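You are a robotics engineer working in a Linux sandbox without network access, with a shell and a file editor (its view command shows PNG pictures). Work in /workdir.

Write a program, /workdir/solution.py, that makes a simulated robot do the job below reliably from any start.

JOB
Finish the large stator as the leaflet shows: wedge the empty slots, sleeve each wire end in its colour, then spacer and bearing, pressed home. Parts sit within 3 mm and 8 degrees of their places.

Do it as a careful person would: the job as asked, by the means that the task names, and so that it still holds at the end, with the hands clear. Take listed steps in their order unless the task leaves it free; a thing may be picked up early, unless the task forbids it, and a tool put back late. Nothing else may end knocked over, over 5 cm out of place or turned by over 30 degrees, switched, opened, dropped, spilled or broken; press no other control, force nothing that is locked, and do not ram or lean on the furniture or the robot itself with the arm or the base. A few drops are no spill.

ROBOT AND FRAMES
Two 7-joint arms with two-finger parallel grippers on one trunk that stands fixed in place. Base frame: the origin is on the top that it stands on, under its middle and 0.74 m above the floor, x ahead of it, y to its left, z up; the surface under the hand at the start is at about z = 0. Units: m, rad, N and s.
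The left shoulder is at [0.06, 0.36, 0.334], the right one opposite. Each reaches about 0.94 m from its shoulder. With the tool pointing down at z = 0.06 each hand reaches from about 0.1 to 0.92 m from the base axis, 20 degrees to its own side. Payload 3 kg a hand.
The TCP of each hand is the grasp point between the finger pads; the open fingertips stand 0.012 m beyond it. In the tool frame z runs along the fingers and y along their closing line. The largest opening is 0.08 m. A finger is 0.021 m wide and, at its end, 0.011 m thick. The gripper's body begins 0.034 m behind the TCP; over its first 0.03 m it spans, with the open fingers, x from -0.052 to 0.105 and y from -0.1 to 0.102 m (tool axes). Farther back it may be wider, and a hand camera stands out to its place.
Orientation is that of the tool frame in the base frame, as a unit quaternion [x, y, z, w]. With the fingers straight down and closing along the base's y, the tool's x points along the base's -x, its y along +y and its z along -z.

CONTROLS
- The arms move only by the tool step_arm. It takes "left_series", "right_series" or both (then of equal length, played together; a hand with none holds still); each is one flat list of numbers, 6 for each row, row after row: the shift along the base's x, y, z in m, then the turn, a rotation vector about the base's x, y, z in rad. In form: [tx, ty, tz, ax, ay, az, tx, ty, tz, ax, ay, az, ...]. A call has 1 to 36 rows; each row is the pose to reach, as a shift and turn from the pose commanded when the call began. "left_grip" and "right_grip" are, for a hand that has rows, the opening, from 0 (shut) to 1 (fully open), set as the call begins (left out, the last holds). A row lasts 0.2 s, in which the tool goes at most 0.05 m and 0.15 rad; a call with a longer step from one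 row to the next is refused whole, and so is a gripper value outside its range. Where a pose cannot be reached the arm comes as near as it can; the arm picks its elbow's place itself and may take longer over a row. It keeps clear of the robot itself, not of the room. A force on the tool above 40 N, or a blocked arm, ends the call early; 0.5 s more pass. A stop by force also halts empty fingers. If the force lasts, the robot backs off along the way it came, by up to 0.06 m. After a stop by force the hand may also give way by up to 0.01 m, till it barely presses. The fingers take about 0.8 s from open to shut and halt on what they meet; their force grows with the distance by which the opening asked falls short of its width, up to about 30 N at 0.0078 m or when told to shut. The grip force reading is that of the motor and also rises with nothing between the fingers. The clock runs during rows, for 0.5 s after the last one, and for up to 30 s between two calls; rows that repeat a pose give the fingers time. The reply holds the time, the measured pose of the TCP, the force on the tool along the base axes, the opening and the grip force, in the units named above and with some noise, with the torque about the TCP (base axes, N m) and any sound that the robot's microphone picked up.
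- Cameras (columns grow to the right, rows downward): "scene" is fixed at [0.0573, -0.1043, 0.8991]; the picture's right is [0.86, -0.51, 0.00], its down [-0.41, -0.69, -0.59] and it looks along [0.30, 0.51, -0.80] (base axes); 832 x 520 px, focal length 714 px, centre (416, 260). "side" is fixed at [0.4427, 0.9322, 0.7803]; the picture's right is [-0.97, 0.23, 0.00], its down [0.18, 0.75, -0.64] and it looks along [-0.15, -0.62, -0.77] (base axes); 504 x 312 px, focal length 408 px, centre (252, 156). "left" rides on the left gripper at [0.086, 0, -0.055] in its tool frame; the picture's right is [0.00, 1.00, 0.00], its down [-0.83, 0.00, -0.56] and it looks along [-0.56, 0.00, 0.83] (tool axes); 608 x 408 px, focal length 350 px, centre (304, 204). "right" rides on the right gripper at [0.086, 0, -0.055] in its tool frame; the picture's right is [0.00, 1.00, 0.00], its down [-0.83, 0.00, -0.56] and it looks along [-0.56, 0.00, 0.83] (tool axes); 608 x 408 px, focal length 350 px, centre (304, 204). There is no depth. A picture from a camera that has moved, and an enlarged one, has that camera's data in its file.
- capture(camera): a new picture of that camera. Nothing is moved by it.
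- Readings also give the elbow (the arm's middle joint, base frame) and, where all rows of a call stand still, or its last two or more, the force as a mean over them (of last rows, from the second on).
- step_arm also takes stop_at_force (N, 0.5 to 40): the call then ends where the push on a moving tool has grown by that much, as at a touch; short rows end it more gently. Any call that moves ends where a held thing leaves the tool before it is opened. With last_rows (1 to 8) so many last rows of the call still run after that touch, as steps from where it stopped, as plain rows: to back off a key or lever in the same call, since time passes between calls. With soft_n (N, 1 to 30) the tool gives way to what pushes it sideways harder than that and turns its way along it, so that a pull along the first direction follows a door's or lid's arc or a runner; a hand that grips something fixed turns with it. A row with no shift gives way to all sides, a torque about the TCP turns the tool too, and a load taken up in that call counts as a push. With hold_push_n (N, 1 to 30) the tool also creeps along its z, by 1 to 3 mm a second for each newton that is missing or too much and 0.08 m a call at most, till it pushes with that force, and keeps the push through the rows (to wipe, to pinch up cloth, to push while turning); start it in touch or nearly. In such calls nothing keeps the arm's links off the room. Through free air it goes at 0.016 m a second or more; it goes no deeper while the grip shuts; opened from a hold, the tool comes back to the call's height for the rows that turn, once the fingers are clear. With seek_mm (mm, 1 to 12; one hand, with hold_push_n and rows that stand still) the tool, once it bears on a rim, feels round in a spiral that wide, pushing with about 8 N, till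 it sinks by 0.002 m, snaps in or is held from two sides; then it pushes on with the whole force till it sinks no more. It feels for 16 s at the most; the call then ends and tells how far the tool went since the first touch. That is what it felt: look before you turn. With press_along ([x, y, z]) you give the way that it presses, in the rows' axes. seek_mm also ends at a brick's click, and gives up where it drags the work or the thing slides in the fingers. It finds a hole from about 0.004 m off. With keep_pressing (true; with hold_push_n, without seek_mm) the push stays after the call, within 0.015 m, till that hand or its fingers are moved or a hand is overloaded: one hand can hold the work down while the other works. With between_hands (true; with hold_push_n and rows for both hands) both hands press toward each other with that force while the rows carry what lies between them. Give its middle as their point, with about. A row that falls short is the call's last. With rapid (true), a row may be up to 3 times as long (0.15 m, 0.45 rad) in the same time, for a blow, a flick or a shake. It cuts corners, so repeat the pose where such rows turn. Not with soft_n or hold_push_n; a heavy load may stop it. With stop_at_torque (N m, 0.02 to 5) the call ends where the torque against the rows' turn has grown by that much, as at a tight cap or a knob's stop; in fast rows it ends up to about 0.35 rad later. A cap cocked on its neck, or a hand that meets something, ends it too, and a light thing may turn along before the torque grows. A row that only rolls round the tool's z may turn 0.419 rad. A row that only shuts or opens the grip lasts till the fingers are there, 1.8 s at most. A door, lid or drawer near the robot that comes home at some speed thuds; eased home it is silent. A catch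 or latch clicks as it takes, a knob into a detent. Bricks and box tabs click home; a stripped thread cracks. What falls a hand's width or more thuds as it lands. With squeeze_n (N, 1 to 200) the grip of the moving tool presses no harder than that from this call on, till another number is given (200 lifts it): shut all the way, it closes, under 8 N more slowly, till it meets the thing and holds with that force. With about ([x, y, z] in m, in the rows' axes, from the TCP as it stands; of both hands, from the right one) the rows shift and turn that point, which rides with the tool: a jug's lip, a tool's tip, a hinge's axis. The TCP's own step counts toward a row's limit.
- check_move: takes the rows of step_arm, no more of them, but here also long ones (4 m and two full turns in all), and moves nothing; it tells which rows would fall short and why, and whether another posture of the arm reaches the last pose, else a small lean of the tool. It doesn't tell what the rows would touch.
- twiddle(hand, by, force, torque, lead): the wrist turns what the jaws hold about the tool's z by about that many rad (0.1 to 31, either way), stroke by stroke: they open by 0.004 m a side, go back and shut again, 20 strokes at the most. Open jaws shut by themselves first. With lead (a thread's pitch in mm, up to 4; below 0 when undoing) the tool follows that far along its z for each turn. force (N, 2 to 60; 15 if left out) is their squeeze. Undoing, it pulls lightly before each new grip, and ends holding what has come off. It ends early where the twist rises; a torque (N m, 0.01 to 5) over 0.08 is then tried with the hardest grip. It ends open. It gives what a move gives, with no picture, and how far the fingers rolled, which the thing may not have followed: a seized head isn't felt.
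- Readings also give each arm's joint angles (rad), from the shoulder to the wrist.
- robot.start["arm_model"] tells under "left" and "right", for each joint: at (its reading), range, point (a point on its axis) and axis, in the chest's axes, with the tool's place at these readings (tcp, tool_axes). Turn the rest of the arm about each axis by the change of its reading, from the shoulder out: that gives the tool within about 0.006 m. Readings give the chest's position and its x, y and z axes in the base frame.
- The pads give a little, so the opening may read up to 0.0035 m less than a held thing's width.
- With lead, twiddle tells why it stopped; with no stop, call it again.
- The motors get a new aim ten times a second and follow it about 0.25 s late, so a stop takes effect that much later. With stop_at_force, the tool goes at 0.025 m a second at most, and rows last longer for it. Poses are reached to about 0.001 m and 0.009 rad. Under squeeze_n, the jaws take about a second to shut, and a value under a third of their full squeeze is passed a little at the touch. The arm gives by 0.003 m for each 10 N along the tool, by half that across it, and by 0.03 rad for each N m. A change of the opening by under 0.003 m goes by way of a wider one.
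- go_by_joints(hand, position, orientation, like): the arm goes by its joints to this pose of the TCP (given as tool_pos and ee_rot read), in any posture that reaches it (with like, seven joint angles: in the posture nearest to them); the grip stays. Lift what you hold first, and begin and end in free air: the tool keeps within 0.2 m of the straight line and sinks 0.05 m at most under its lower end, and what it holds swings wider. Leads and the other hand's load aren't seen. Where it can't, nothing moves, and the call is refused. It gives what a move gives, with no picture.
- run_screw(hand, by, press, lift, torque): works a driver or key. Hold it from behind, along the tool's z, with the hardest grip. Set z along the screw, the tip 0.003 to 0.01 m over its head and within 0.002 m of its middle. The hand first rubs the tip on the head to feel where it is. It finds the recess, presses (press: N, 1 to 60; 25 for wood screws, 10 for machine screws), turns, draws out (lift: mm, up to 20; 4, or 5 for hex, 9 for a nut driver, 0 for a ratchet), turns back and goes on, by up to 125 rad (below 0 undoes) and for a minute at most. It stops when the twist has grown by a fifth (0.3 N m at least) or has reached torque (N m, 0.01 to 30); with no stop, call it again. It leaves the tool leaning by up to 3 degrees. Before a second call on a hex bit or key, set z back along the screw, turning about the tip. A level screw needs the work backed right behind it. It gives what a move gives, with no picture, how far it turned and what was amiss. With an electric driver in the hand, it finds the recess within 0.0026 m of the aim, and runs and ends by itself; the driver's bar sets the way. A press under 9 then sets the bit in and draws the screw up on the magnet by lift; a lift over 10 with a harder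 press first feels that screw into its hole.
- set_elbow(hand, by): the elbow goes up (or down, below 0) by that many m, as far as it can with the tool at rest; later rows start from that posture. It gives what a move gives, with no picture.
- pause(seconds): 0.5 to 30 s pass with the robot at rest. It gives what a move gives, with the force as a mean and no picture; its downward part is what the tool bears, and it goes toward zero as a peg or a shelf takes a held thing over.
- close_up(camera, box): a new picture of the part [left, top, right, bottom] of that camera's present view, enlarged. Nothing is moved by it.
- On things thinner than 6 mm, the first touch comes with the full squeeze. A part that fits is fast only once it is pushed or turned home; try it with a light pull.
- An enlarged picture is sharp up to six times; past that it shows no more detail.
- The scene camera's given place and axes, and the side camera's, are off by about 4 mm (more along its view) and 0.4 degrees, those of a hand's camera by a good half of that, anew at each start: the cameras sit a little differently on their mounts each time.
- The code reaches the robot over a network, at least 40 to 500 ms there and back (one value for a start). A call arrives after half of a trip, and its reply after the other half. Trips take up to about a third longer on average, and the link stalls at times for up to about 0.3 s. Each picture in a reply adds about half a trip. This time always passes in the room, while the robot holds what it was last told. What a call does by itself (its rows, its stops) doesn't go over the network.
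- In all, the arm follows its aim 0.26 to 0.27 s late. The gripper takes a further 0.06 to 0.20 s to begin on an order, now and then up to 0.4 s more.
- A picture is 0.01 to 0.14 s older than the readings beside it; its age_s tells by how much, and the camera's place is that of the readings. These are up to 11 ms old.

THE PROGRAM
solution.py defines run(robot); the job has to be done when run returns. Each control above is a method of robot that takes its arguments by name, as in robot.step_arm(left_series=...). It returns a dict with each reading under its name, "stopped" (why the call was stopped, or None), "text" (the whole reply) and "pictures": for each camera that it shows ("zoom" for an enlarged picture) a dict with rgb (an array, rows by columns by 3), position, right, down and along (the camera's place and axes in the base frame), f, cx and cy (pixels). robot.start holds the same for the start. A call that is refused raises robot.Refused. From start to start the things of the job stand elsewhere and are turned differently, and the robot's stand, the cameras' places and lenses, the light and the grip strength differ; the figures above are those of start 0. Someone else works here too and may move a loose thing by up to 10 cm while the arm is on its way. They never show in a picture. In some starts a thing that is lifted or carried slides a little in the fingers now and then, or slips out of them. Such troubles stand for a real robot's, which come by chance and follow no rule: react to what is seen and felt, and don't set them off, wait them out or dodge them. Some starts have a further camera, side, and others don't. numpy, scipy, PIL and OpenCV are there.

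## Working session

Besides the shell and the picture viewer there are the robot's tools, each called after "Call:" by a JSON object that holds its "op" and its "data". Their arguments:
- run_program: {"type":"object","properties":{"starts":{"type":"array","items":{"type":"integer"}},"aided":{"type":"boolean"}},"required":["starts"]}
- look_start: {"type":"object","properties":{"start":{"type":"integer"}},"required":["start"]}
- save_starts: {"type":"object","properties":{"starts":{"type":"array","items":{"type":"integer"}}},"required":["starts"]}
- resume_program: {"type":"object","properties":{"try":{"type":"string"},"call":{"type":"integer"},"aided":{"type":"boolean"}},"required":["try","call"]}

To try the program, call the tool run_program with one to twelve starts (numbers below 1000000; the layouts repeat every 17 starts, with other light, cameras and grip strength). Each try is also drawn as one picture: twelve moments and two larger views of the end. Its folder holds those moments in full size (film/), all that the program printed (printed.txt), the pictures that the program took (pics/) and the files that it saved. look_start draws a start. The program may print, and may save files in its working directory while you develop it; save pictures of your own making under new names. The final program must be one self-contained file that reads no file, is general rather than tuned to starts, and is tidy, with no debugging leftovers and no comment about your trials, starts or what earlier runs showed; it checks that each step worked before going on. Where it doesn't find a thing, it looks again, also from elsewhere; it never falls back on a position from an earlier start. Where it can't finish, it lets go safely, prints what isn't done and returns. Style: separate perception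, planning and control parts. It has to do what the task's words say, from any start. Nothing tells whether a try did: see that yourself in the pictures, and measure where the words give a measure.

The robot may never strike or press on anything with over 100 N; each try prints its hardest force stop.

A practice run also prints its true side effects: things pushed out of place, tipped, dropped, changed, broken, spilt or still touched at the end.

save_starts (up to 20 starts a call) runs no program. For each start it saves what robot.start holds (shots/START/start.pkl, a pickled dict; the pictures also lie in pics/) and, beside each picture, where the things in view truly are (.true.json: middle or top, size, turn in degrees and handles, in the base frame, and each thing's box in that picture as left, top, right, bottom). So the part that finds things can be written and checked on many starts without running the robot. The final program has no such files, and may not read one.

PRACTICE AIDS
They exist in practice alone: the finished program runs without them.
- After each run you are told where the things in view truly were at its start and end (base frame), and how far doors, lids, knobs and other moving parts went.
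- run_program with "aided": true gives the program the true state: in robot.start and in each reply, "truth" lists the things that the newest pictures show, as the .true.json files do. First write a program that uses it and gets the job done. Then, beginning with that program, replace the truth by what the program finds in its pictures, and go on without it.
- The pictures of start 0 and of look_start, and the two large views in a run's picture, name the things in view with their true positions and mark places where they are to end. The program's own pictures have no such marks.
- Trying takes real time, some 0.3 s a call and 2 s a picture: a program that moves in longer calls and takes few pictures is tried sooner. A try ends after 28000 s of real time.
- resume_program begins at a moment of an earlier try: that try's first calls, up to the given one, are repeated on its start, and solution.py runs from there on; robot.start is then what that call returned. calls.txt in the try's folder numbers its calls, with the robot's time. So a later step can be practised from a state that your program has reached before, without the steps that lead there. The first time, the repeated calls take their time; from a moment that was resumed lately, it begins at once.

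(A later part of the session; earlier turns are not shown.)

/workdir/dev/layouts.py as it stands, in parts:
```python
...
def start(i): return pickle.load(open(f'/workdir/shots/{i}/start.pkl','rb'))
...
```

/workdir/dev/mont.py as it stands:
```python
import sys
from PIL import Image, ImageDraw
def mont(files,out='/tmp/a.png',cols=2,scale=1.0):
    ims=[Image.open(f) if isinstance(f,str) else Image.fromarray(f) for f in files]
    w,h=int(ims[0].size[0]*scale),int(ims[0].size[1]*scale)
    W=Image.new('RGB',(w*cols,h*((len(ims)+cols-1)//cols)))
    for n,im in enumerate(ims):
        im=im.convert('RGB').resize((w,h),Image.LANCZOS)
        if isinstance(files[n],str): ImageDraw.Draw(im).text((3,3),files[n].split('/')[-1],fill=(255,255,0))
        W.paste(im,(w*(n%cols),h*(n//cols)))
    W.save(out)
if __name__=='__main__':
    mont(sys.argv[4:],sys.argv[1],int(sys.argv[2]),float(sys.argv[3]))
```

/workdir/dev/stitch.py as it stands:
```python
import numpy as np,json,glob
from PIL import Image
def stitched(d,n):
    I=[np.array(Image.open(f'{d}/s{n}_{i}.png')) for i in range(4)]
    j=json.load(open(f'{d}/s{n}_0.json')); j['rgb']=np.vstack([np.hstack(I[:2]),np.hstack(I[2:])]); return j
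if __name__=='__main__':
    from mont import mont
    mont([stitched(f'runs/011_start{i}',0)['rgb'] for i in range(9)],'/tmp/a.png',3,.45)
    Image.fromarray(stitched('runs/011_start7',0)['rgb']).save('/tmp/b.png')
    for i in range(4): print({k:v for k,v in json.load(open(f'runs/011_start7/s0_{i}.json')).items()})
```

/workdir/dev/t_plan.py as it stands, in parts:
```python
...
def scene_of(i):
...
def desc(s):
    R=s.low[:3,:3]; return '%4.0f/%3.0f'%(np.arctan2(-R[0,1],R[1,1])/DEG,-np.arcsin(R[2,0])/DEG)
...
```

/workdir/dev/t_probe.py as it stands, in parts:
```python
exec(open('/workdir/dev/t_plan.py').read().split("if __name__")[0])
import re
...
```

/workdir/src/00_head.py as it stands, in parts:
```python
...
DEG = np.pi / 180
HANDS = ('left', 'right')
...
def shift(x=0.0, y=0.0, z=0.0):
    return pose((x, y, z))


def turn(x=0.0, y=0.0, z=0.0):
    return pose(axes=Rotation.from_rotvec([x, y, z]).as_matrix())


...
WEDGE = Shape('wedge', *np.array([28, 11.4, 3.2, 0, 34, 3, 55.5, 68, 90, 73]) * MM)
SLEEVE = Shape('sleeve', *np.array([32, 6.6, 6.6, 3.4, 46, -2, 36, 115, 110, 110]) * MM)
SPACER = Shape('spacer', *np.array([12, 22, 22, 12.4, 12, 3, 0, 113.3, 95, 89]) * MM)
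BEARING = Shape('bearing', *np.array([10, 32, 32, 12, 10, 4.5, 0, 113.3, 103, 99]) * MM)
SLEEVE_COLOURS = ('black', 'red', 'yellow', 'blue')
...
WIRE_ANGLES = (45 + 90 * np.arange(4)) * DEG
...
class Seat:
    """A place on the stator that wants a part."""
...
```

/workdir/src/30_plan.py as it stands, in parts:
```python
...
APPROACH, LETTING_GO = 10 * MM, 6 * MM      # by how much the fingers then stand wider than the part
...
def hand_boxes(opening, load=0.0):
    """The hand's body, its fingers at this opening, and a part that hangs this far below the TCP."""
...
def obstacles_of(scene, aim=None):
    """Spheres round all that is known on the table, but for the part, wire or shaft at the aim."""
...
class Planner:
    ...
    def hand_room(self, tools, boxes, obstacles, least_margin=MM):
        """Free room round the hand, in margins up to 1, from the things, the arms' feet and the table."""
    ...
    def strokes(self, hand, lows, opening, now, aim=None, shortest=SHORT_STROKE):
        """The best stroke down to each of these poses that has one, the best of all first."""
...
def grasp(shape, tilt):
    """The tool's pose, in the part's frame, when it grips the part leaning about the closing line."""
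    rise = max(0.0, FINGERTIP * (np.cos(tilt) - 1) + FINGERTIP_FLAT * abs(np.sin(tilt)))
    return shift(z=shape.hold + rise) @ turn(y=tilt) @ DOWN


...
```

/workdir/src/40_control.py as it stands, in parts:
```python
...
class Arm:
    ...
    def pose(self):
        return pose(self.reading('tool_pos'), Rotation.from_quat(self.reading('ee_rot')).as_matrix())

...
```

View /tmp/m1.jpg

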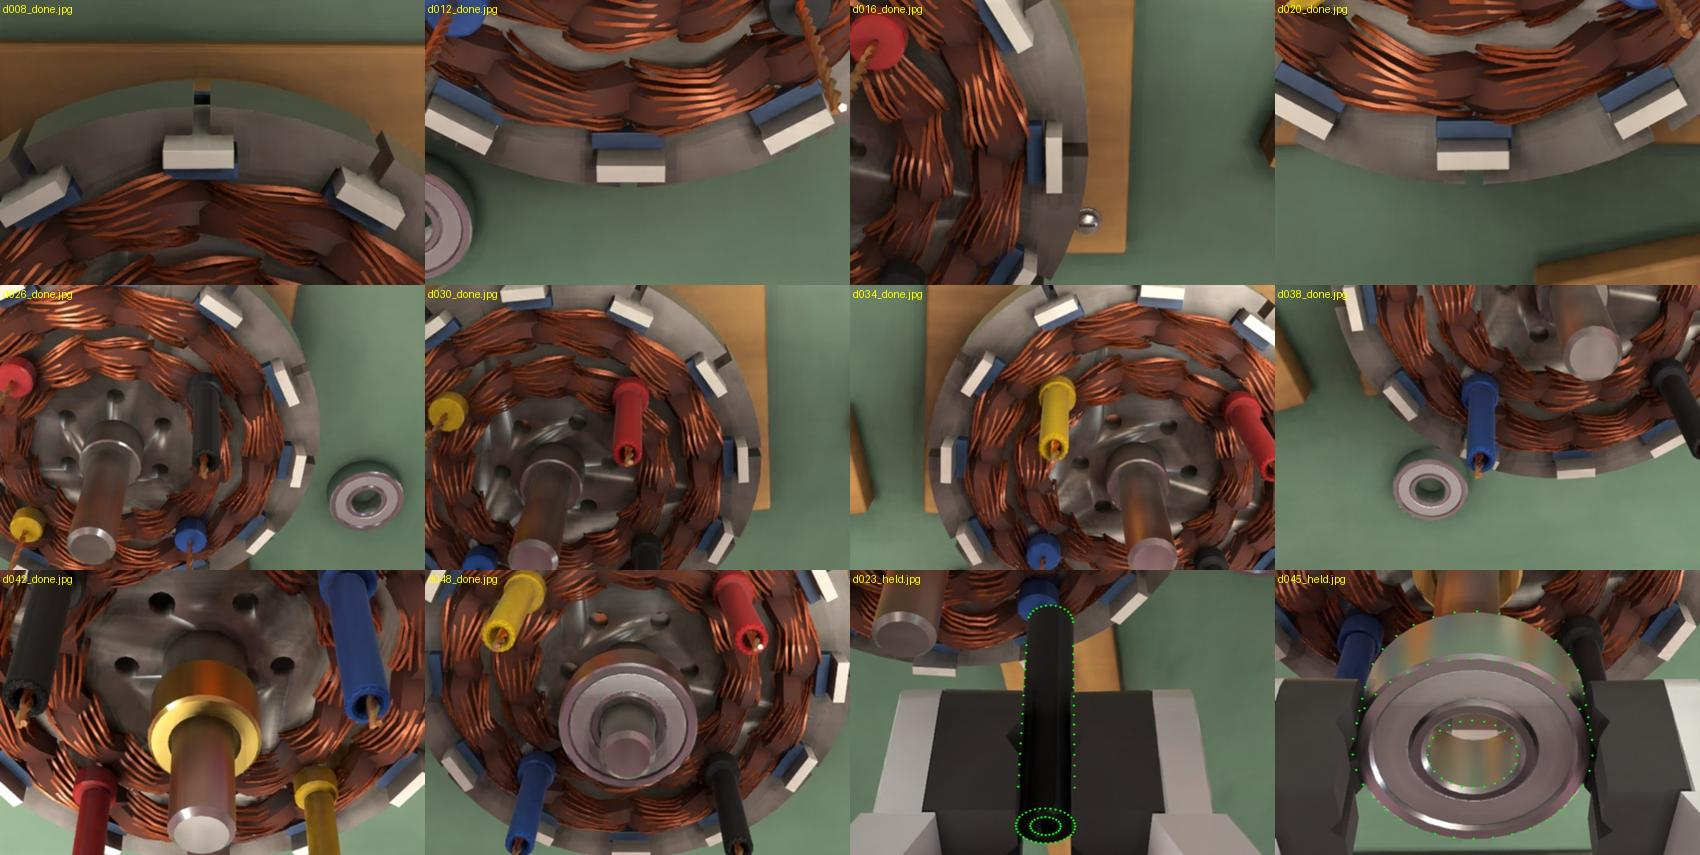

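View /tmp/m2.jpg

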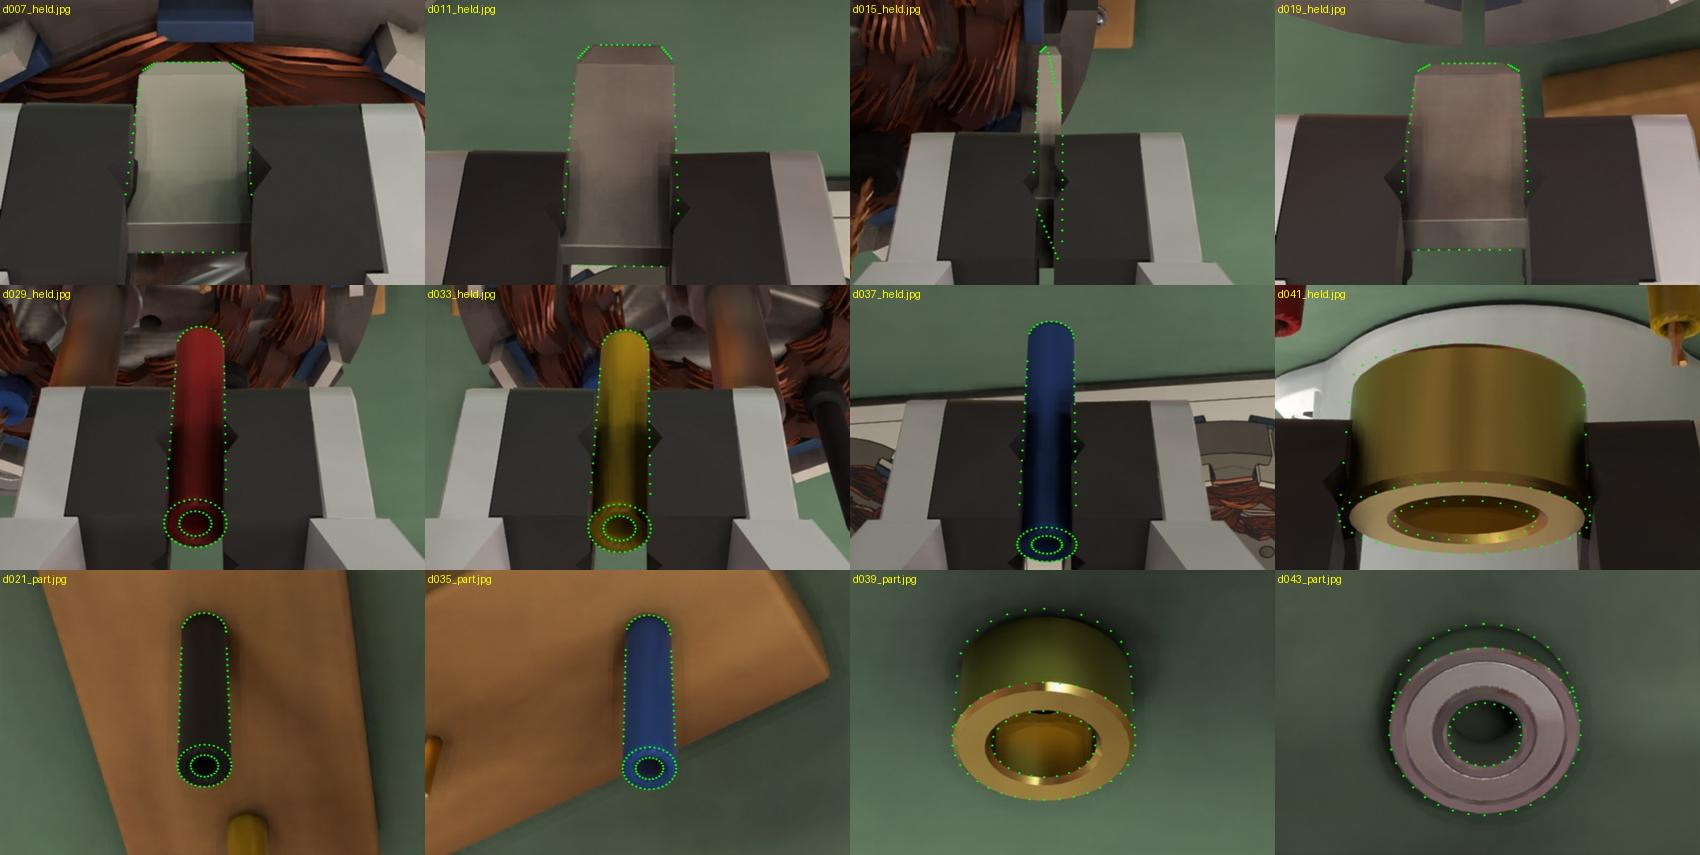

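View /workdir/runs/022_start5/film.png

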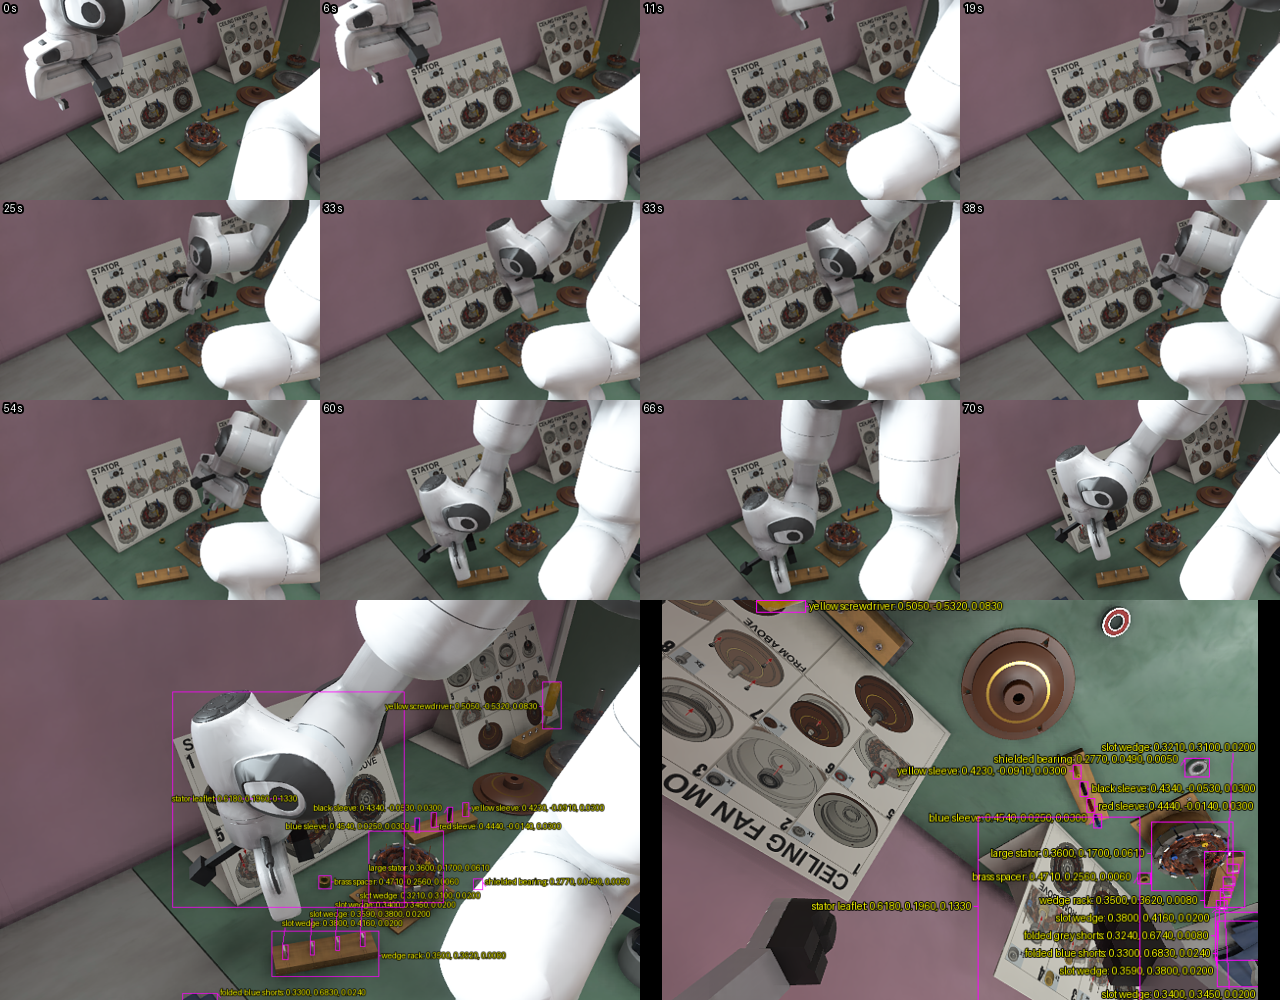

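```bash
cd /workdir; cat runs/022_start5/calls.txt | tail -12; ls runs/022_start5/film runs/022_start5/pics; cat dev/t_plan.py dev/lib.py dev/layouts.py; grep -l "left the tool" runs/*/printed.txt runs/*/log.txt
```

```text
20 39.3 s step_arm
21 39.6 s close_up
22 54.0 s step_arm
23 57.5 s go_by_joints
24 57.8 s check_move
25 60.0 s step_arm
26 60.4 s close_up
27 62.1 s step_arm
28 64.4 s step_arm
29 66.1 s step_arm
30 67.9 s step_arm
31 70.1 s step_arm
runs/022_start5/film:
00_0s.png
01_6s.png
02_11s.png
03_19s.png
04_25s.png
05_33s.png
06_33s.png
07_38s.png
08_54s.png
09_60s.png
10_66s.png
11_70s.png

runs/022_start5/pics:
000_left.json
000_left.png
000_right.json
000_right.png
000_scene.json
000_scene.png
000_side.json
000_side.png
007_zoom.json
007_zoom.png
008_zoom.json
008_zoom.png
009_zoom.json
009_zoom.png
010_zoom.json
010_zoom.png
015_zoom.json
015_zoom.png
019_zoom.json
019_zoom.png
023_zoom.json
023_zoom.png
027_zoom.json
027_zoom.png
034_zoom.json
034_zoom.png
exec(open('/workdir/dev/lib.py').read())
EXTRA={1:dict(st=(.36,.47),lf=(.598,.408,-88)),12:dict(st=(.36,.47),lf=(.5975,.49,-90))}
def scene_of(i):
    T=layout(i); sc=Scene()
    for t in T:
        c=t['centre']; n=t['name']; f=shift(c[0],c[1])
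        if n=='large stator': sc.stator=f
        if n=='stator leaflet': sc.leaflet=f@turn(z=(t['yaw']+90)*DEG)@shift(-.0965)
        if n=='slot wedge': sc.parts.append(Part(WEDGE,'white',f@turn(z=t['yaw']*DEG)@shift(z=.034)))
        if n.endswith(' sleeve'): sc.parts.append(Part(SLEEVE,n.split()[0],f@turn(z=t['yaw']*DEG)@shift(z=.046)))
        if n=='brass spacer': sc.parts.append(Part(SPACER,'brass',f@shift(z=.012)))
        if n=='shielded bearing': sc.parts.append(Part(BEARING,'steel',f@shift(z=.010)))
    for sh in(WEDGE,SLEEVE):
        P=[p for p in sc.parts if p.shape is sh]; m=np.mean([p.pose[:3,3] for p in P],0); sc.racks.append(pose([m[0],m[1],0],P[0].pose[:3,:3]))
    if i in EXTRA:
        sc.stator=shift(*EXTRA[i]['st']); l=EXTRA[i]['lf']; sc.leaflet=shift(*l[:2])@turn(z=(l[2]+90)*DEG)@shift(-.0965)
    return sc
def desc(s):
    R=s.low[:3,:3]; return '%4.0f/%3.0f'%(np.arctan2(-R[0,1],R[1,1])/DEG,-np.arcsin(R[2,0])/DEG)
if __name__=='__main__':
  for i in map(int,sys.argv[1:]):
    sc=scene_of(i); st=start(i); pl=Planner(st,sc); t=time.time()
    seats=[Seat(WEDGE,'white',a*DEG) for a in(180,0,90,270)]+[Seat(SLEEVE,c,a) for c,a in zip(SLEEVE_COLOURS,WIRE_ANGLES)]+[Seat(SPACER,'brass',0),Seat(BEARING,'steel',0)]
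    q={'left':np.array([0,-.7,0,2.5,0,1.2,0]),'right':PARKED['right']}; act='left'; s=''
    for seat in seats:
        P=[p for p in sc.parts if p.colour==seat.colour]
        if not P: continue
        tr=plan_transfers(pl,P,seat.pose(sc.stator,seat.shape.release),q,act); sc.filled.append(seat)
        if not tr: s+=' %s:NONE'%seat.colour; sc.parts.remove(P[0]); continue
        b=tr[0]
        if b.pick.hand!=act: s+=' park%d'%len(pl.route(act,q[act],PARKED[act],hand_boxes(.02)) or []); q[act]=PARKED[act]
        act=b.pick.hand; r1=pl.route(act,q[act],b.pick.posture,hand_boxes(b.width+.01)); sc.parts.remove(b.part); r2=pl.route(act,b.pick.posture,b.place.posture,hand_boxes(b.width,seat.shape.length+seat.shape.hold)); q[act]=b.place.posture
        s+=' %s:%s%s%s %.1f %s%s%s'%(seat.colour[:3],act[0].upper(),desc(b.pick).split('/')[1].strip(),'t' if b.width<.004 else '',b.cost,len(r1 or []),len(r2 or []),'s'*int(b.pick.high[2,3]<.17)+'S'*int(b.place.high[2,3]<.17))
    print(i,s,'%.0fs'%(time.time()-t))
import sys,glob,json,time,pickle; sys.path.insert(0,'/workdir/dev')
for _f in sorted(glob.glob('/workdir/src/[0-8]*.py')): exec(compile(open(_f).read(),_f,'exec'))
from PIL import Image
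from layouts import layout,start
from stitch import stitched
from mont import mont
np.set_printoptions(suppress=True,precision=3,linewidth=200,legacy='1.25')
def raw(f):
    d=json.load(open(f+'.json')); d['rgb']=np.array(Image.open(f+'.png').convert('RGB')); return d
def draw(pic,X,im=None,col=(0,255,0),r=1):
    if im is None: im=np.clip(pic.rgb,0,255).astype(np.uint8)
    for u in pic.project(X[:,:3]): cv2.circle(im,tuple(int(v) for v in np.round(np.clip(u,-1e4,1e4)*8)),int(8*r),col,-1,cv2.LINE_AA,3)
    return im
def zooms(run): return sorted(f[:-4] for f in glob.glob(f'/workdir/runs/{run}/pics/*_zoom.png'))
def over(run,k=0):
    Z=[raw(f) for f in zooms(run)[k:k+4]]; p=Picture(dict(Z[0],rgb=np.vstack([np.hstack([z['rgb'] for z in Z[:2]]),np.hstack([z['rgb'] for z in Z[2:]])]))); p.balance(); return p

log=print
def show(*a): pass
import json,glob,pickle,numpy as np
def layout(i):
    T={}
    for f in glob.glob(f'/workdir/shots/{i}/pics/*.true.json'):
        for t in json.load(open(f))['things']:
            T[(t['name'],tuple(t['centre']))]=t
    return list(T.values())
def start(i): return pickle.load(open(f'/workdir/shots/{i}/start.pkl','rb'))
if __name__=='__main__':
    for i in range(17):
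        L=layout(i); s=''
        for n in('large stator','wedge rack','sleeve rack','brass spacer','shielded bearing','stator leaflet'):
            for t in L:
                if t['name']==n: s+='%s(%.3f,%.3f,%d) '%(n.split()[0][:4],*t['centre'][:2],t['yaw'])
        print(i,s,sum('slot wedge'==t['name'] for t in L),sum(t['name'].endswith(' sleeve') for t in L))
    import collections
    c=collections.defaultdict(list)
    for i in range(17):
        for t in layout(i): c[t['name']].append(t['centre']+t['size'])
    for k,v in c.items():
        v=np.array(v); print(k,len(v),v[:,:2].min(0),v[:,:2].max(0),v[0,2:])
runs/022_start5/printed.txt
```

```bash
cd /workdir
python dev/layouts.py | head -17; cat > dev/t_gap.py <<'E'
exec(open('/workdir/dev/t_plan.py').read().split("if __name__")[0])
i=int(sys.argv[1]); col=sys.argv[2]; sc=scene_of(i); pl=Planner(start(i),sc)
P=[p for p in sc.parts if p.colour==col]
part=min(P,key=lambda p:np.hypot(p.pose[0,3]-.06,p.pose[1,3]-.36)); sh=part.shape
order=[WEDGE,SLEEVE,SPACER,BEARING]
sc.parts=[p for p in sc.parts if p is part or order.index(p.shape)>order.index(sh)]
if sh in(SPACER,BEARING): sc.filled=[Seat(SLEEVE,c,a) for c,a in zip(SLEEVE_COLOURS,WIRE_ANGLES)]
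print('part',part.pose[:3,3],'stator',sc.stator[:2,3],'others',[(p.colour,p.pose[:2,3].round(3)) for p in sc.parts],'racks',[(r[:2,3].round(3),round(np.arctan2(r[1,0],r[0,0])/DEG)) for r in sc.racks],'leaf',sc.leaflet[:2,3])
q=np.array([0,-.7,0,2.5,0,1.2,0])
for hand in HANDS:
  for roll in (0,-10,10):
    for tilt in range(-50,51,10):
        tool=grasp(sh,tilt*DEG)@turn(x=roll*DEG)
        if roll: tool=shift(z=.002)@tool
        ys=(0,90,180,270) if sh is WEDGE else range(0,360,5)
        T=np.array([turn(z=y*DEG)@tool for y in ys])
        hr=pl.hand_room(part.pose@T,hand_boxes(sh.width+APPROACH),obstacles_of(sc,part.pose))
        S=pl.strokes(hand,part.pose@T,sh.width+APPROACH,q,part.pose)
        if S or (hand=='left' and (hr>.3).any()): print(hand,'roll',roll,'tilt',tilt,'hand ok',int((hr>.3).sum()),'max',hr.max().round(2),'|',len(S),[(desc(s),round(s.cost,1)) for s in S[:4]])
E
export OMP_NUM_THREADS=1; (python dev/t_gap.py 3 white > /tmp/g3.txt; python dev/t_gap.py 7 brass > /tmp/g7.txt;python dev/t_gap.py 15 brass > /tmp/g15.txt) & (python dev/t_gap.py 12 brass > /tmp/g12.txt; python dev/t_gap.py 12 steel > /tmp/g12s.txt); wait; cat /tmp/g3.txt /tmp/g7.txt /tmp/g15.txt /tmp/g12.txt /tmp/g12s.txt
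```

```text
0 larg(0.360,0.370,-90) wedg(0.393,0.562,-110) bras(0.215,0.593,100) shie(0.463,0.315,-26) stat(0.641,0.367,-89)  4 4
1 bras(0.419,0.579,-38) shie(0.267,0.333,28)  4 4
2 larg(0.360,0.370,-90) wedg(0.297,0.558,-80) slee(0.382,0.172,-102) bras(0.449,0.543,-64) shie(0.297,0.165,-20) stat(0.611,0.420,-86)  4 4
3 larg(0.310,0.120,-90) bras(0.396,0.227,-20) shie(0.344,-0.072,-5) stat(0.579,0.084,-88)  4 4
4 larg(0.360,0.370,-90) wedg(0.238,0.581,-60) slee(0.228,0.292,-100) bras(0.459,0.452,-109) shie(0.446,0.261,62) stat(0.634,0.370,-90)  4 4
5 larg(0.360,0.170,-90) wedg(0.350,0.363,-119) slee(0.439,-0.033,-105) bras(0.471,0.256,6) shie(0.277,0.049,122) stat(0.618,0.196,-91)  4 4
6 larg(0.310,0.120,-90) wedg(0.325,0.327,-110) slee(0.274,-0.080,-100) bras(0.415,0.200,-56) shie(0.396,-0.054,-134) stat(0.564,0.139,-88)  4 4
7 larg(0.310,0.170,-90) wedg(0.280,0.372,-82) bras(0.126,0.256,-32) shie(0.347,0.344,73) stat(0.524,0.142,-88)  4 4
8 larg(0.360,0.170,-90) wedg(0.300,0.400,-94) slee(0.288,-0.021,-84) bras(0.353,0.012,69) shie(0.469,0.077,-8) stat(0.636,0.133,-90)  4 4
9 larg(0.360,0.370,-90) wedg(0.243,0.579,-84) slee(0.290,0.194,-80) bras(0.411,0.531,-34) shie(0.469,0.431,39) stat(0.629,0.311,-90)  4 4
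10 larg(0.360,0.170,-90) wedg(0.368,0.375,-114) slee(0.309,-0.004,-85) bras(0.190,0.264,-52) shie(0.172,0.185,-36) stat(0.632,0.167,-86)  4 4
11 larg(0.310,0.120,-90) wedg(0.296,0.315,-78) bras(0.371,0.290,90) shie(0.294,-0.034,100) stat(0.578,0.045,-86)  4 4
12 wedg(0.200,0.609,-66) bras(0.455,0.516,-2) shie(0.223,0.456,8)  4 4
13 larg(0.310,0.120,-90) wedg(0.319,0.334,-117) slee(0.315,-0.055,-123) bras(0.407,0.345,-153) shie(0.475,-0.103,177) stat(0.556,0.184,-94)  4 4
14 larg(0.360,0.370,-90) wedg(0.369,0.553,-94) slee(0.319,0.186,-72) bras(0.216,0.558,85) shie(0.199,0.058,64) stat(0.553,0.339,-85)  4 4
15 larg(0.360,0.170,-90) wedg(0.285,0.332,-117) bras(0.384,0.294,-140) shie(0.296,0.042,-40) stat(0.566,0.158,-81)  4 2
16 larg(0.310,0.120,-90) wedg(0.196,0.216,-98) bras(0.326,0.283,-143) shie(0.206,0.077,-38) stat(0.497,0.101,-90)  4 4
part [0.187 0.283 0.034] stator [0.31 0.12] others [('red', array([0.155, 0.009])), ('yellow', array([ 0.2  , -0.056])), ('blue', array([0.132, 0.042])), ('black', array([ 0.178, -0.024])), ('white', array([0.187, 0.283])), ('brass', array([0.396, 0.227])), ('steel', array([ 0.344, -0.072]))] racks [(array([0.192, 0.223]), -86), (array([ 0.166, -0.007]), -55)] leaf [0.483 0.081]
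left roll 0 tilt -40 hand ok 1 max 0.65 | 0 []
left roll 0 tilt -30 hand ok 1 max 0.38 | 0 []
left roll 0 tilt 40 hand ok 1 max 0.4 | 0 []
left roll 0 tilt 50 hand ok 1 max 1.0 | 1 [('   4/-50', 1.2)]
left roll -10 tilt 40 hand ok 1 max 0.91 | 1 [('  -2/-40', 3.8)]
left roll 10 tilt -40 hand ok 1 max 0.61 | 1 [(' 178/ 40', 5.1)]
left roll 10 tilt -30 hand ok 1 max 0.96 | 0 []
left roll 10 tilt 50 hand ok 1 max 0.67 | 1 [('  12/-50', 2.9)]
right roll 0 tilt -40 hand ok 1 max 0.65 | 1 [('-176/ 40', 1.8)]
right roll 0 tilt -30 hand ok 1 max 0.38 | 1 [('-176/ 30', 3.1)]
right roll 0 tilt 40 hand ok 1 max 0.4 | 1 [('   4/-40', 2.7)]
right roll 0 tilt 50 hand ok 1 max 1.0 | 1 [('   4/-50', 0.3)]
right roll -10 tilt 40 hand ok 1 max 0.91 | 1 [('  -2/-40', 0.6)]
right roll 10 tilt -40 hand ok 1 max 0.61 | 1 [(' 178/ 40', 1.9)]
right roll 10 tilt -30 hand ok 1 max 0.96 | 1 [(' 179/ 30', 0.8)]
right roll 10 tilt 50 hand ok 1 max 0.67 | 1 [('  12/-50', 1.7)]
part [0.126 0.256 0.012] stator [0.31 0.17] others [('brass', array([0.126, 0.256])), ('steel', array([0.347, 0.344]))] racks [(array([0.28 , 0.372]), -82), (array([0.152, 0.048]), -55)] leaf [0.428 0.139]
part [0.384 0.294 0.012] stator [0.36 0.17] others [('brass', array([0.384, 0.294])), ('steel', array([0.296, 0.042]))] racks [(array([0.285, 0.332]), -117), (array([0.197, 0.016]), -114)] leaf [0.471 0.143]
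left roll 0 tilt 40 hand ok 1 max 0.46 | 0 []
left roll -10 tilt -20 hand ok 3 max 0.51 | 3 [(' -57/ 20', 6.1), (' -67/ 20', 6.9), (' -62/ 20', 7.0)]
left roll -10 tilt 0 hand ok 2 max 0.49 | 2 [('-130/ -0', 4.5), ('-135/ -0', 5.0)]
left roll -10 tilt 10 hand ok 2 max 0.56 | 2 [('-127/-10', 4.8), ('-132/-10', 5.0)]
left roll -10 tilt 40 hand ok 1 max 0.59 | 0 []
left roll 10 tilt 0 hand ok 2 max 0.49 | 2 [('  45/ -0', 4.6), ('  40/ -0', 5.1)]
left roll 10 tilt 10 hand ok 3 max 0.56 | 3 [('  37/-10', 2.4), ('  42/-10', 2.9), ('  32/-10', 3.1)]
left roll 10 tilt 20 hand ok 5 max 0.7 | 3 [('  23/-20', 1.4), ('  28/-20', 1.8), ('  33/-20', 2.2)]
left roll 10 tilt 30 hand ok 1 max 0.61 | 0 []
right roll 0 tilt 40 hand ok 1 max 0.46 | 1 [(' 135/-40', 5.2)]
right roll -10 tilt -20 hand ok 3 max 0.51 | 1 [(' -67/ 20', 4.4)]
right roll -10 tilt 0 hand ok 2 max 0.49 | 2 [('-130/ -0', 2.4), ('-135/ -0', 2.9)]
right roll -10 tilt 10 hand ok 2 max 0.56 | 2 [('-132/-10', 2.1), ('-127/-10', 2.2)]
right roll -10 tilt 40 hand ok 1 max 0.59 | 1 [(' 144/-40', 5.6)]
right roll 10 tilt 0 hand ok 2 max 0.49 | 2 [('  45/ -0', 2.3), ('  40/ -0', 2.8)]
right roll 10 tilt 10 hand ok 3 max 0.56 | 3 [('  37/-10', 2.2), ('  42/-10', 2.5), ('  32/-10', 3.0)]
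right roll 10 tilt 20 hand ok 5 max 0.7 | 2 [(' 123/-20', 2.6), (' 118/-20', 3.0)]
right roll 10 tilt 30 hand ok 1 max 0.61 | 1 [(' 130/-30', 1.9)]
part [0.455 0.516 0.012] stator [0.36 0.47] others [('brass', array([0.455, 0.516])), ('steel', array([0.223, 0.456]))] racks [(array([0.2  , 0.608]), -66), (array([0.304, 0.253]), -75)] leaf [0.501 0.49 ]
left roll 10 tilt 10 hand ok 3 max 0.55 | 3 [('   2/-10', 1.9), ('  -3/-10', 2.4), ('   7/-10', 2.9)]
part [0.223 0.456 0.01 ] stator [0.36 0.47] others [('steel', array([0.223, 0.456]))] racks [(array([0.2  , 0.608]), -66), (array([0.304, 0.253]), -75)] leaf [0.501 0.49 ]
left roll 0 tilt 0 hand ok 2 max 1.0 | 0 []
left roll 0 tilt 10 hand ok 11 max 1.0 | 0 []
```

```bash
cd /workdir; cat dev/t_probe.py; ls runs/021_start3; head -c 2500 runs/021_start3/log.txt; echo; tail -40 runs/021_start3/solution.py
```

```text
exec(open('/workdir/dev/t_plan.py').read().split("if __name__")[0])
import re
pl=Planner(start(3),Scene()); ch=pl.chains['right']
feet=np.c_[pl.feet,np.ones(len(pl.feet))]; pole=obstacles_of(Scene()); pole[:,4]=1; idle=np.c_[pl.idle_arm['right'],np.ones(22)]
for cx,cy,phi,z,yaw,t in json.load(open('runs/021_start3/probe.json')):
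    m=re.search(r'\(row (\d): ([^;]*); short by ([\d.]+) m and ([\d.]+)',t)
    if not m: print(cx,phi,z,yaw,t[:80]); continue
    if m[1]!='4': continue
    r=.07+float(m[3]); T=(shift(cx+r*np.cos(phi*DEG),cy+r*np.sin(phi*DEG),z)@turn(z=yaw*DEG)@DOWN)[None]
    ob=np.vstack([feet,idle]) if cy else pole
    D=[room_round_boxes(T,b[None],ob)[0] for b in HAND_BODY]
    print(cx,phi,z,yaw,m[2][-12:],'r',round(r,3),m[4],'d',round(min(D)*1e3),'box',np.argmin(D))
calls.txt
film
film.png
log.txt
printed.txt
probe.json
solution.py
[[ 0.069 -0.998 -0.005  0.189]
 [-0.992 -0.069  0.106  0.243]
 [-0.106 -0.002 -0.994  0.134]
 [ 0.     0.     0.     1.   ]] [1.358, 0.438, -0.002, 2.047, 0.056, 0.553, -0.328] [0.787, 0.276, -2.101, 1.948, 0.229, 1.307, -0.822]
right hand would fall short: row 1 (row 1: the arm would meet the robot's body; short by 0.078 m and 0.0 rad; no clear posture reaches the last pose from here; it does with the tool turned by [0.175, 0.192, 0.017] rad about the base axes)

        rgb = np.vstack([np.hstack([quarter['rgb'] for quarter in row]) for row in quarters])
        picture = self.picture(dict(quarters[0][0], rgb=rgb))
        picture.balance()
        self.cast = picture.cast
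        return picture

    def tool_in(self, picture):
        """Where the tool stood when its camera took the picture."""
        return picture.given @ np.linalg.inv(self.camera)




from PIL import Image as _Image
_count=[0]
np.set_printoptions(suppress=True,precision=3,linewidth=200,legacy='1.25')
def show(name,picture,edges):
    im=np.clip(picture.rgb,0,255).astype(np.uint8)
    for u in picture.project(edges[:,:3]): cv2.circle(im,tuple(int(v) for v in np.round(np.clip(u,-1e4,1e4)*8)),8,(0,255,0),-1,cv2.LINE_AA,3)
    _count[0]+=1; _Image.fromarray(im).save('d%03d_%s.jpg'%(_count[0],name),quality=90)
def log(*a):
    with open('log.txt','a') as f: print(*a,file=f)
import re,json
def run(robot):
    pl=Planner(robot.start,Scene())
    r=robot.pause(seconds=.5)
    P=pose(r['right_tool_pos'],Rotation.from_quat(r['right_ee_rot']).as_matrix())
    log(P,r['right_joint angles'],r['left_joint angles'])
    log(robot.check_move(right_series=[0,0,.037-P[2,3],0,0,0])['text'])
    out=[]
    for cx,cy,phis in((.06,.36,(-75,-50,-25)),(.02,0,(-30,20))):
     for phi in phis:
      for z in (.02,.09,.18):
        for yaw in (0,45,90,135,180,-135,-90,-45):
            d=np.array([np.cos(phi*DEG),np.sin(phi*DEG),0]); c=np.array([cx,cy,z]); R=turn(z=yaw*DEG)@DOWN
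            tw=rotation_between(P,R); a=c+.27*d-P[:3,3]; b=c+.07*d-P[:3,3]
            m=np.array([.3,.15,.18])-P[:3,3]
            t=robot.check_move(right_series=floats(np.r_[m,0,0,0,m,tw,a,tw,b,tw]))['text']
            out.append((cx,cy,phi,z,yaw,t))
    json.dump(out,open('probe.json','w'))
```

Call:
{"op": "look_start", "data": {"start": 7}}

```text
time: 0.0
left_tool_pos: [0.3915, 0.5043, 0.3666]
left_ee_rot: [0.0, 1.0, 0.0, 0.0]
left_contact_force: [0.1, -0.1, -0.1]
left_torque: [-0.02, 0.01, 0.0]
left_width: 0.08
left_grasp_force: 0.0
left_joint angles: [-0.457, -0.611, 0.042, 2.564, 0.026, 1.189, -0.435]
left_elbow: [-0.0416, 0.3089, 0.6407]
right_tool_pos: [0.5554, 0.0711, 0.3769]
right_ee_rot: [0.0, 1.0, 0.0, 0.0]
right_contact_force: [-0.4, -1.3, -0.3]
right_torque: [0.0, 0.0, 0.01]
right_width: 0.0798
right_grasp_force: 0.0
right_joint angles: [0.623, 0.318, 0.112, 1.529, -0.037, 1.297, 0.738]
right_elbow: [0.1968, -0.2519, 0.6087]
chest position: [-0.0001, 0.0002, 0.3341]
chest axes: [[1.0, -0.0002, 0.0], [0.0002, 1.0, 0.0], [0.0, 0.0, 1.0]]
pictures: runs/023_start7/pics/000_scene.png, runs/023_start7/pics/000_right.png, runs/023_start7/pics/000_left.png, runs/023_start7/pics/000_side.png
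```

View /workdir/runs/023_start7/pics/000_scene.png

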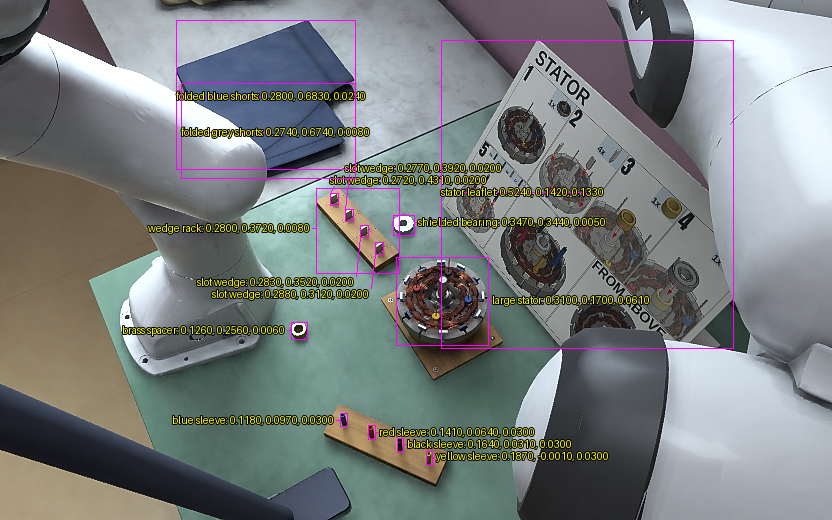

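```bash
cd /workdir; python dev/t_probe.py | head -80
```

```text
0.06 -75 0.02 0 robot's body r 0.213 0.0 d 0 box 0
0.06 -75 0.02 45 robot's body r 0.202 0.0 d -7 box 0
0.06 -75 0.02 90 robot's body r 0.165 0.0 d 3 box 1
0.06 -75 0.02 135 robot's body r 0.175 0.0 d 2 box 2
0.06 -75 0.02 180 robot's body r 0.21 0.0 d -5 box 0
0.06 -75 0.02 -135 robot's body r 0.204 0.0 d -6 box 0
0.06 -75 0.02 -90 robot's body r 0.213 0.0 d -4 box 5
0.06 -75 0.02 -45 robot's body r 0.194 0.0 d -9 box 5
0.06 -75 0.09 0 robot's body r 0.209 0.0 d 5 box 0
0.06 -75 0.09 45 robot's body r 0.201 0.0 d 1 box 0
0.06 -75 0.09 90 robot's body r 0.16 0.0 d 6 box 1
0.06 -75 0.09 135 robot's body r 0.17 0.0 d 6 box 2
0.06 -75 0.09 180 robot's body r 0.21 0.0 d 4 box 0
0.06 -75 0.09 -135 robot's body r 0.204 0.0 d 3 box 0
0.06 -75 0.09 -90 robot's body r 0.205 0.0 d -1 box 5
0.06 -75 0.18 0 he other arm r 0.164 0.0 d -17 box 6
0.06 -75 0.18 45 he other arm r 0.173 0.0 d -8 box 6
0.06 -75 0.18 90 he other arm r 0.152 0.0 d -6 box 6
0.06 -75 0.18 135 he other arm r 0.145 0.0 d 7 box 2
0.06 -75 0.18 180 he other arm r 0.164 0.0 d -14 box 0
0.06 -75 0.18 -135 he other arm r 0.178 0.0 d 6 box 0
0.06 -75 0.18 -90 he other arm r 0.156 0.0 d -26 box 5
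0.06 -50 0.02 0 robot's body r 0.199 0.0 d 0 box 6
0.06 -50 0.02 45 robot's body r 0.214 0.0 d 5 box 0
0.06 -50 0.02 90 robot's body r 0.191 0.0 d 6 box 6
0.06 -50 0.02 135 robot's body r 0.161 0.0 d 1 box 1
0.06 -50 0.02 180 robot's body r 0.198 0.0 d -1 box 0
0.06 -50 0.02 -135 robot's body r 0.214 0.0 d 3 box 0
0.06 -50 0.02 -90 robot's body r 0.188 0.0 d 2 box 5
0.06 -50 0.02 -45 robot's body r 0.214 0.0 d -3 box 5
0.06 -50 0.09 0 robot's body r 0.194 0.0 d 5 box 0
0.06 -50 0.09 45 robot's body r 0.211 0.0 d 11 box 0
0.06 -50 0.09 90 robot's body r 0.188 0.0 d 15 box 0
0.06 -50 0.09 135 robot's body r 0.157 0.0 d 5 box 1
0.06 -50 0.09 180 robot's body r 0.194 0.0 d 4 box 0
0.06 -50 0.09 -135 robot's body r 0.206 0.0 d 4 box 0
0.06 -50 0.09 -90 robot's body r 0.181 0.0 d 7 box 5
0.06 -50 0.09 -45 robot's body r 0.208 0.0 d 2 box 5
0.06 -50 0.18 0 he other arm r 0.156 0.0 d -11 box 6
0.06 -50 0.18 45 he other arm r 0.163 0.0 d -9 box 0
0.06 -50 0.18 90 he other arm r 0.144 0.0 d -13 box 6
0.06 -50 0.18 135 he other arm r 0.143 0.0 d 18 box 1
0.06 -50 0.18 180 he other arm r 0.156 0.0 d -1 box 0
0.06 -50 0.18 -135 he other arm r 0.165 0.0 d -9 box 0
0.06 -50 0.18 -90 he other arm r 0.143 0.0 d 2 box 5
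0.06 -50 0.18 -45 he other arm r 0.159 0.0 d -24 box 5
0.06 -25 0.02 0 robot's body r 0.204 0.0 d -6 box 5
0.06 -25 0.02 45 robot's body r 0.208 0.0 d -5 box 0
0.06 -25 0.02 90 robot's body r 0.21 0.0 d -2 box 0
0.06 -25 0.02 135 robot's body r 0.17 0.0 d 7 box 1
0.06 -25 0.02 180 robot's body r 0.171 0.0 d 0 box 2
0.06 -25 0.02 -135 robot's body r 0.21 0.0 d -5 box 0
0.06 -25 0.02 -90 robot's body r 0.207 0.0 d -7 box 0
0.06 -25 0.02 -45 robot's body r 0.206 0.0 d -8 box 5
0.06 -25 0.09 0 he other arm r 0.198 0.0 d 0 box 5
0.06 -25 0.09 45 robot's body r 0.208 0.0 d 4 box 0
0.06 -25 0.09 90 robot's body r 0.208 0.0 d 5 box 0
0.06 -25 0.09 135 he other arm r 0.174 0.0 d 20 box 1
0.06 -25 0.09 180 he other arm r 0.169 0.0 d 7 box 2
0.06 -25 0.09 -135 robot's body r 0.209 0.0 d 3 box 0
0.06 -25 0.09 -90 robot's body r 0.208 0.0 d 4 box 0
0.06 -25 0.09 -45 he other arm r 0.207 0.0 d 4 box 5
0.06 -25 0.18 0 he other arm r 0.167 0.0 d -6 box 5
0.06 -25 0.18 45 he other arm r 0.188 0.0 d 10 box 6
0.06 -25 0.18 90 he other arm r 0.17 0.0 d -9 box 6
0.06 -25 0.18 135 he other arm r 0.138 0.0 d 11 box 1
0.06 -25 0.18 180 he other arm r 0.174 0.0 d 24 box 0
0.06 -25 0.18 -135 he other arm r 0.184 0.0 d 6 box 0
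0.06 -25 0.18 -90 he other arm r 0.168 0.0 d -8 box 0
0.06 -25 0.18 -45 he other arm r 0.188 0.0 d 8 box 5
0.02 -30 0.02 0 robot's body r 0.094 0.0 d -28 box 5
0.02 -30 0.02 45 robot's body r 0.128 0.0 d -16 box 0
0.02 -30 0.02 90 robot's body r 0.116 0.0 d -23 box 0
0.02 -30 0.02 135 robot's body r 0.076 0.0 d -18 box 1
0.02 -30 0.02 180 robot's body r 0.073 0.0 d -26 box 2
0.02 -30 0.02 -135 robot's body r 0.12 0.0 d -25 box 0
0.02 -30 0.02 -90 robot's body r 0.119 0.0 d -22 box 0
0.02 -30 0.02 -45 robot's body r 0.116 0.0 d -27 box 5
0.02 -30 0.09 0 every row is in reach
0.02 -30 0.09 45 robot's body r 0.102 0.0 d -9 box 0
```

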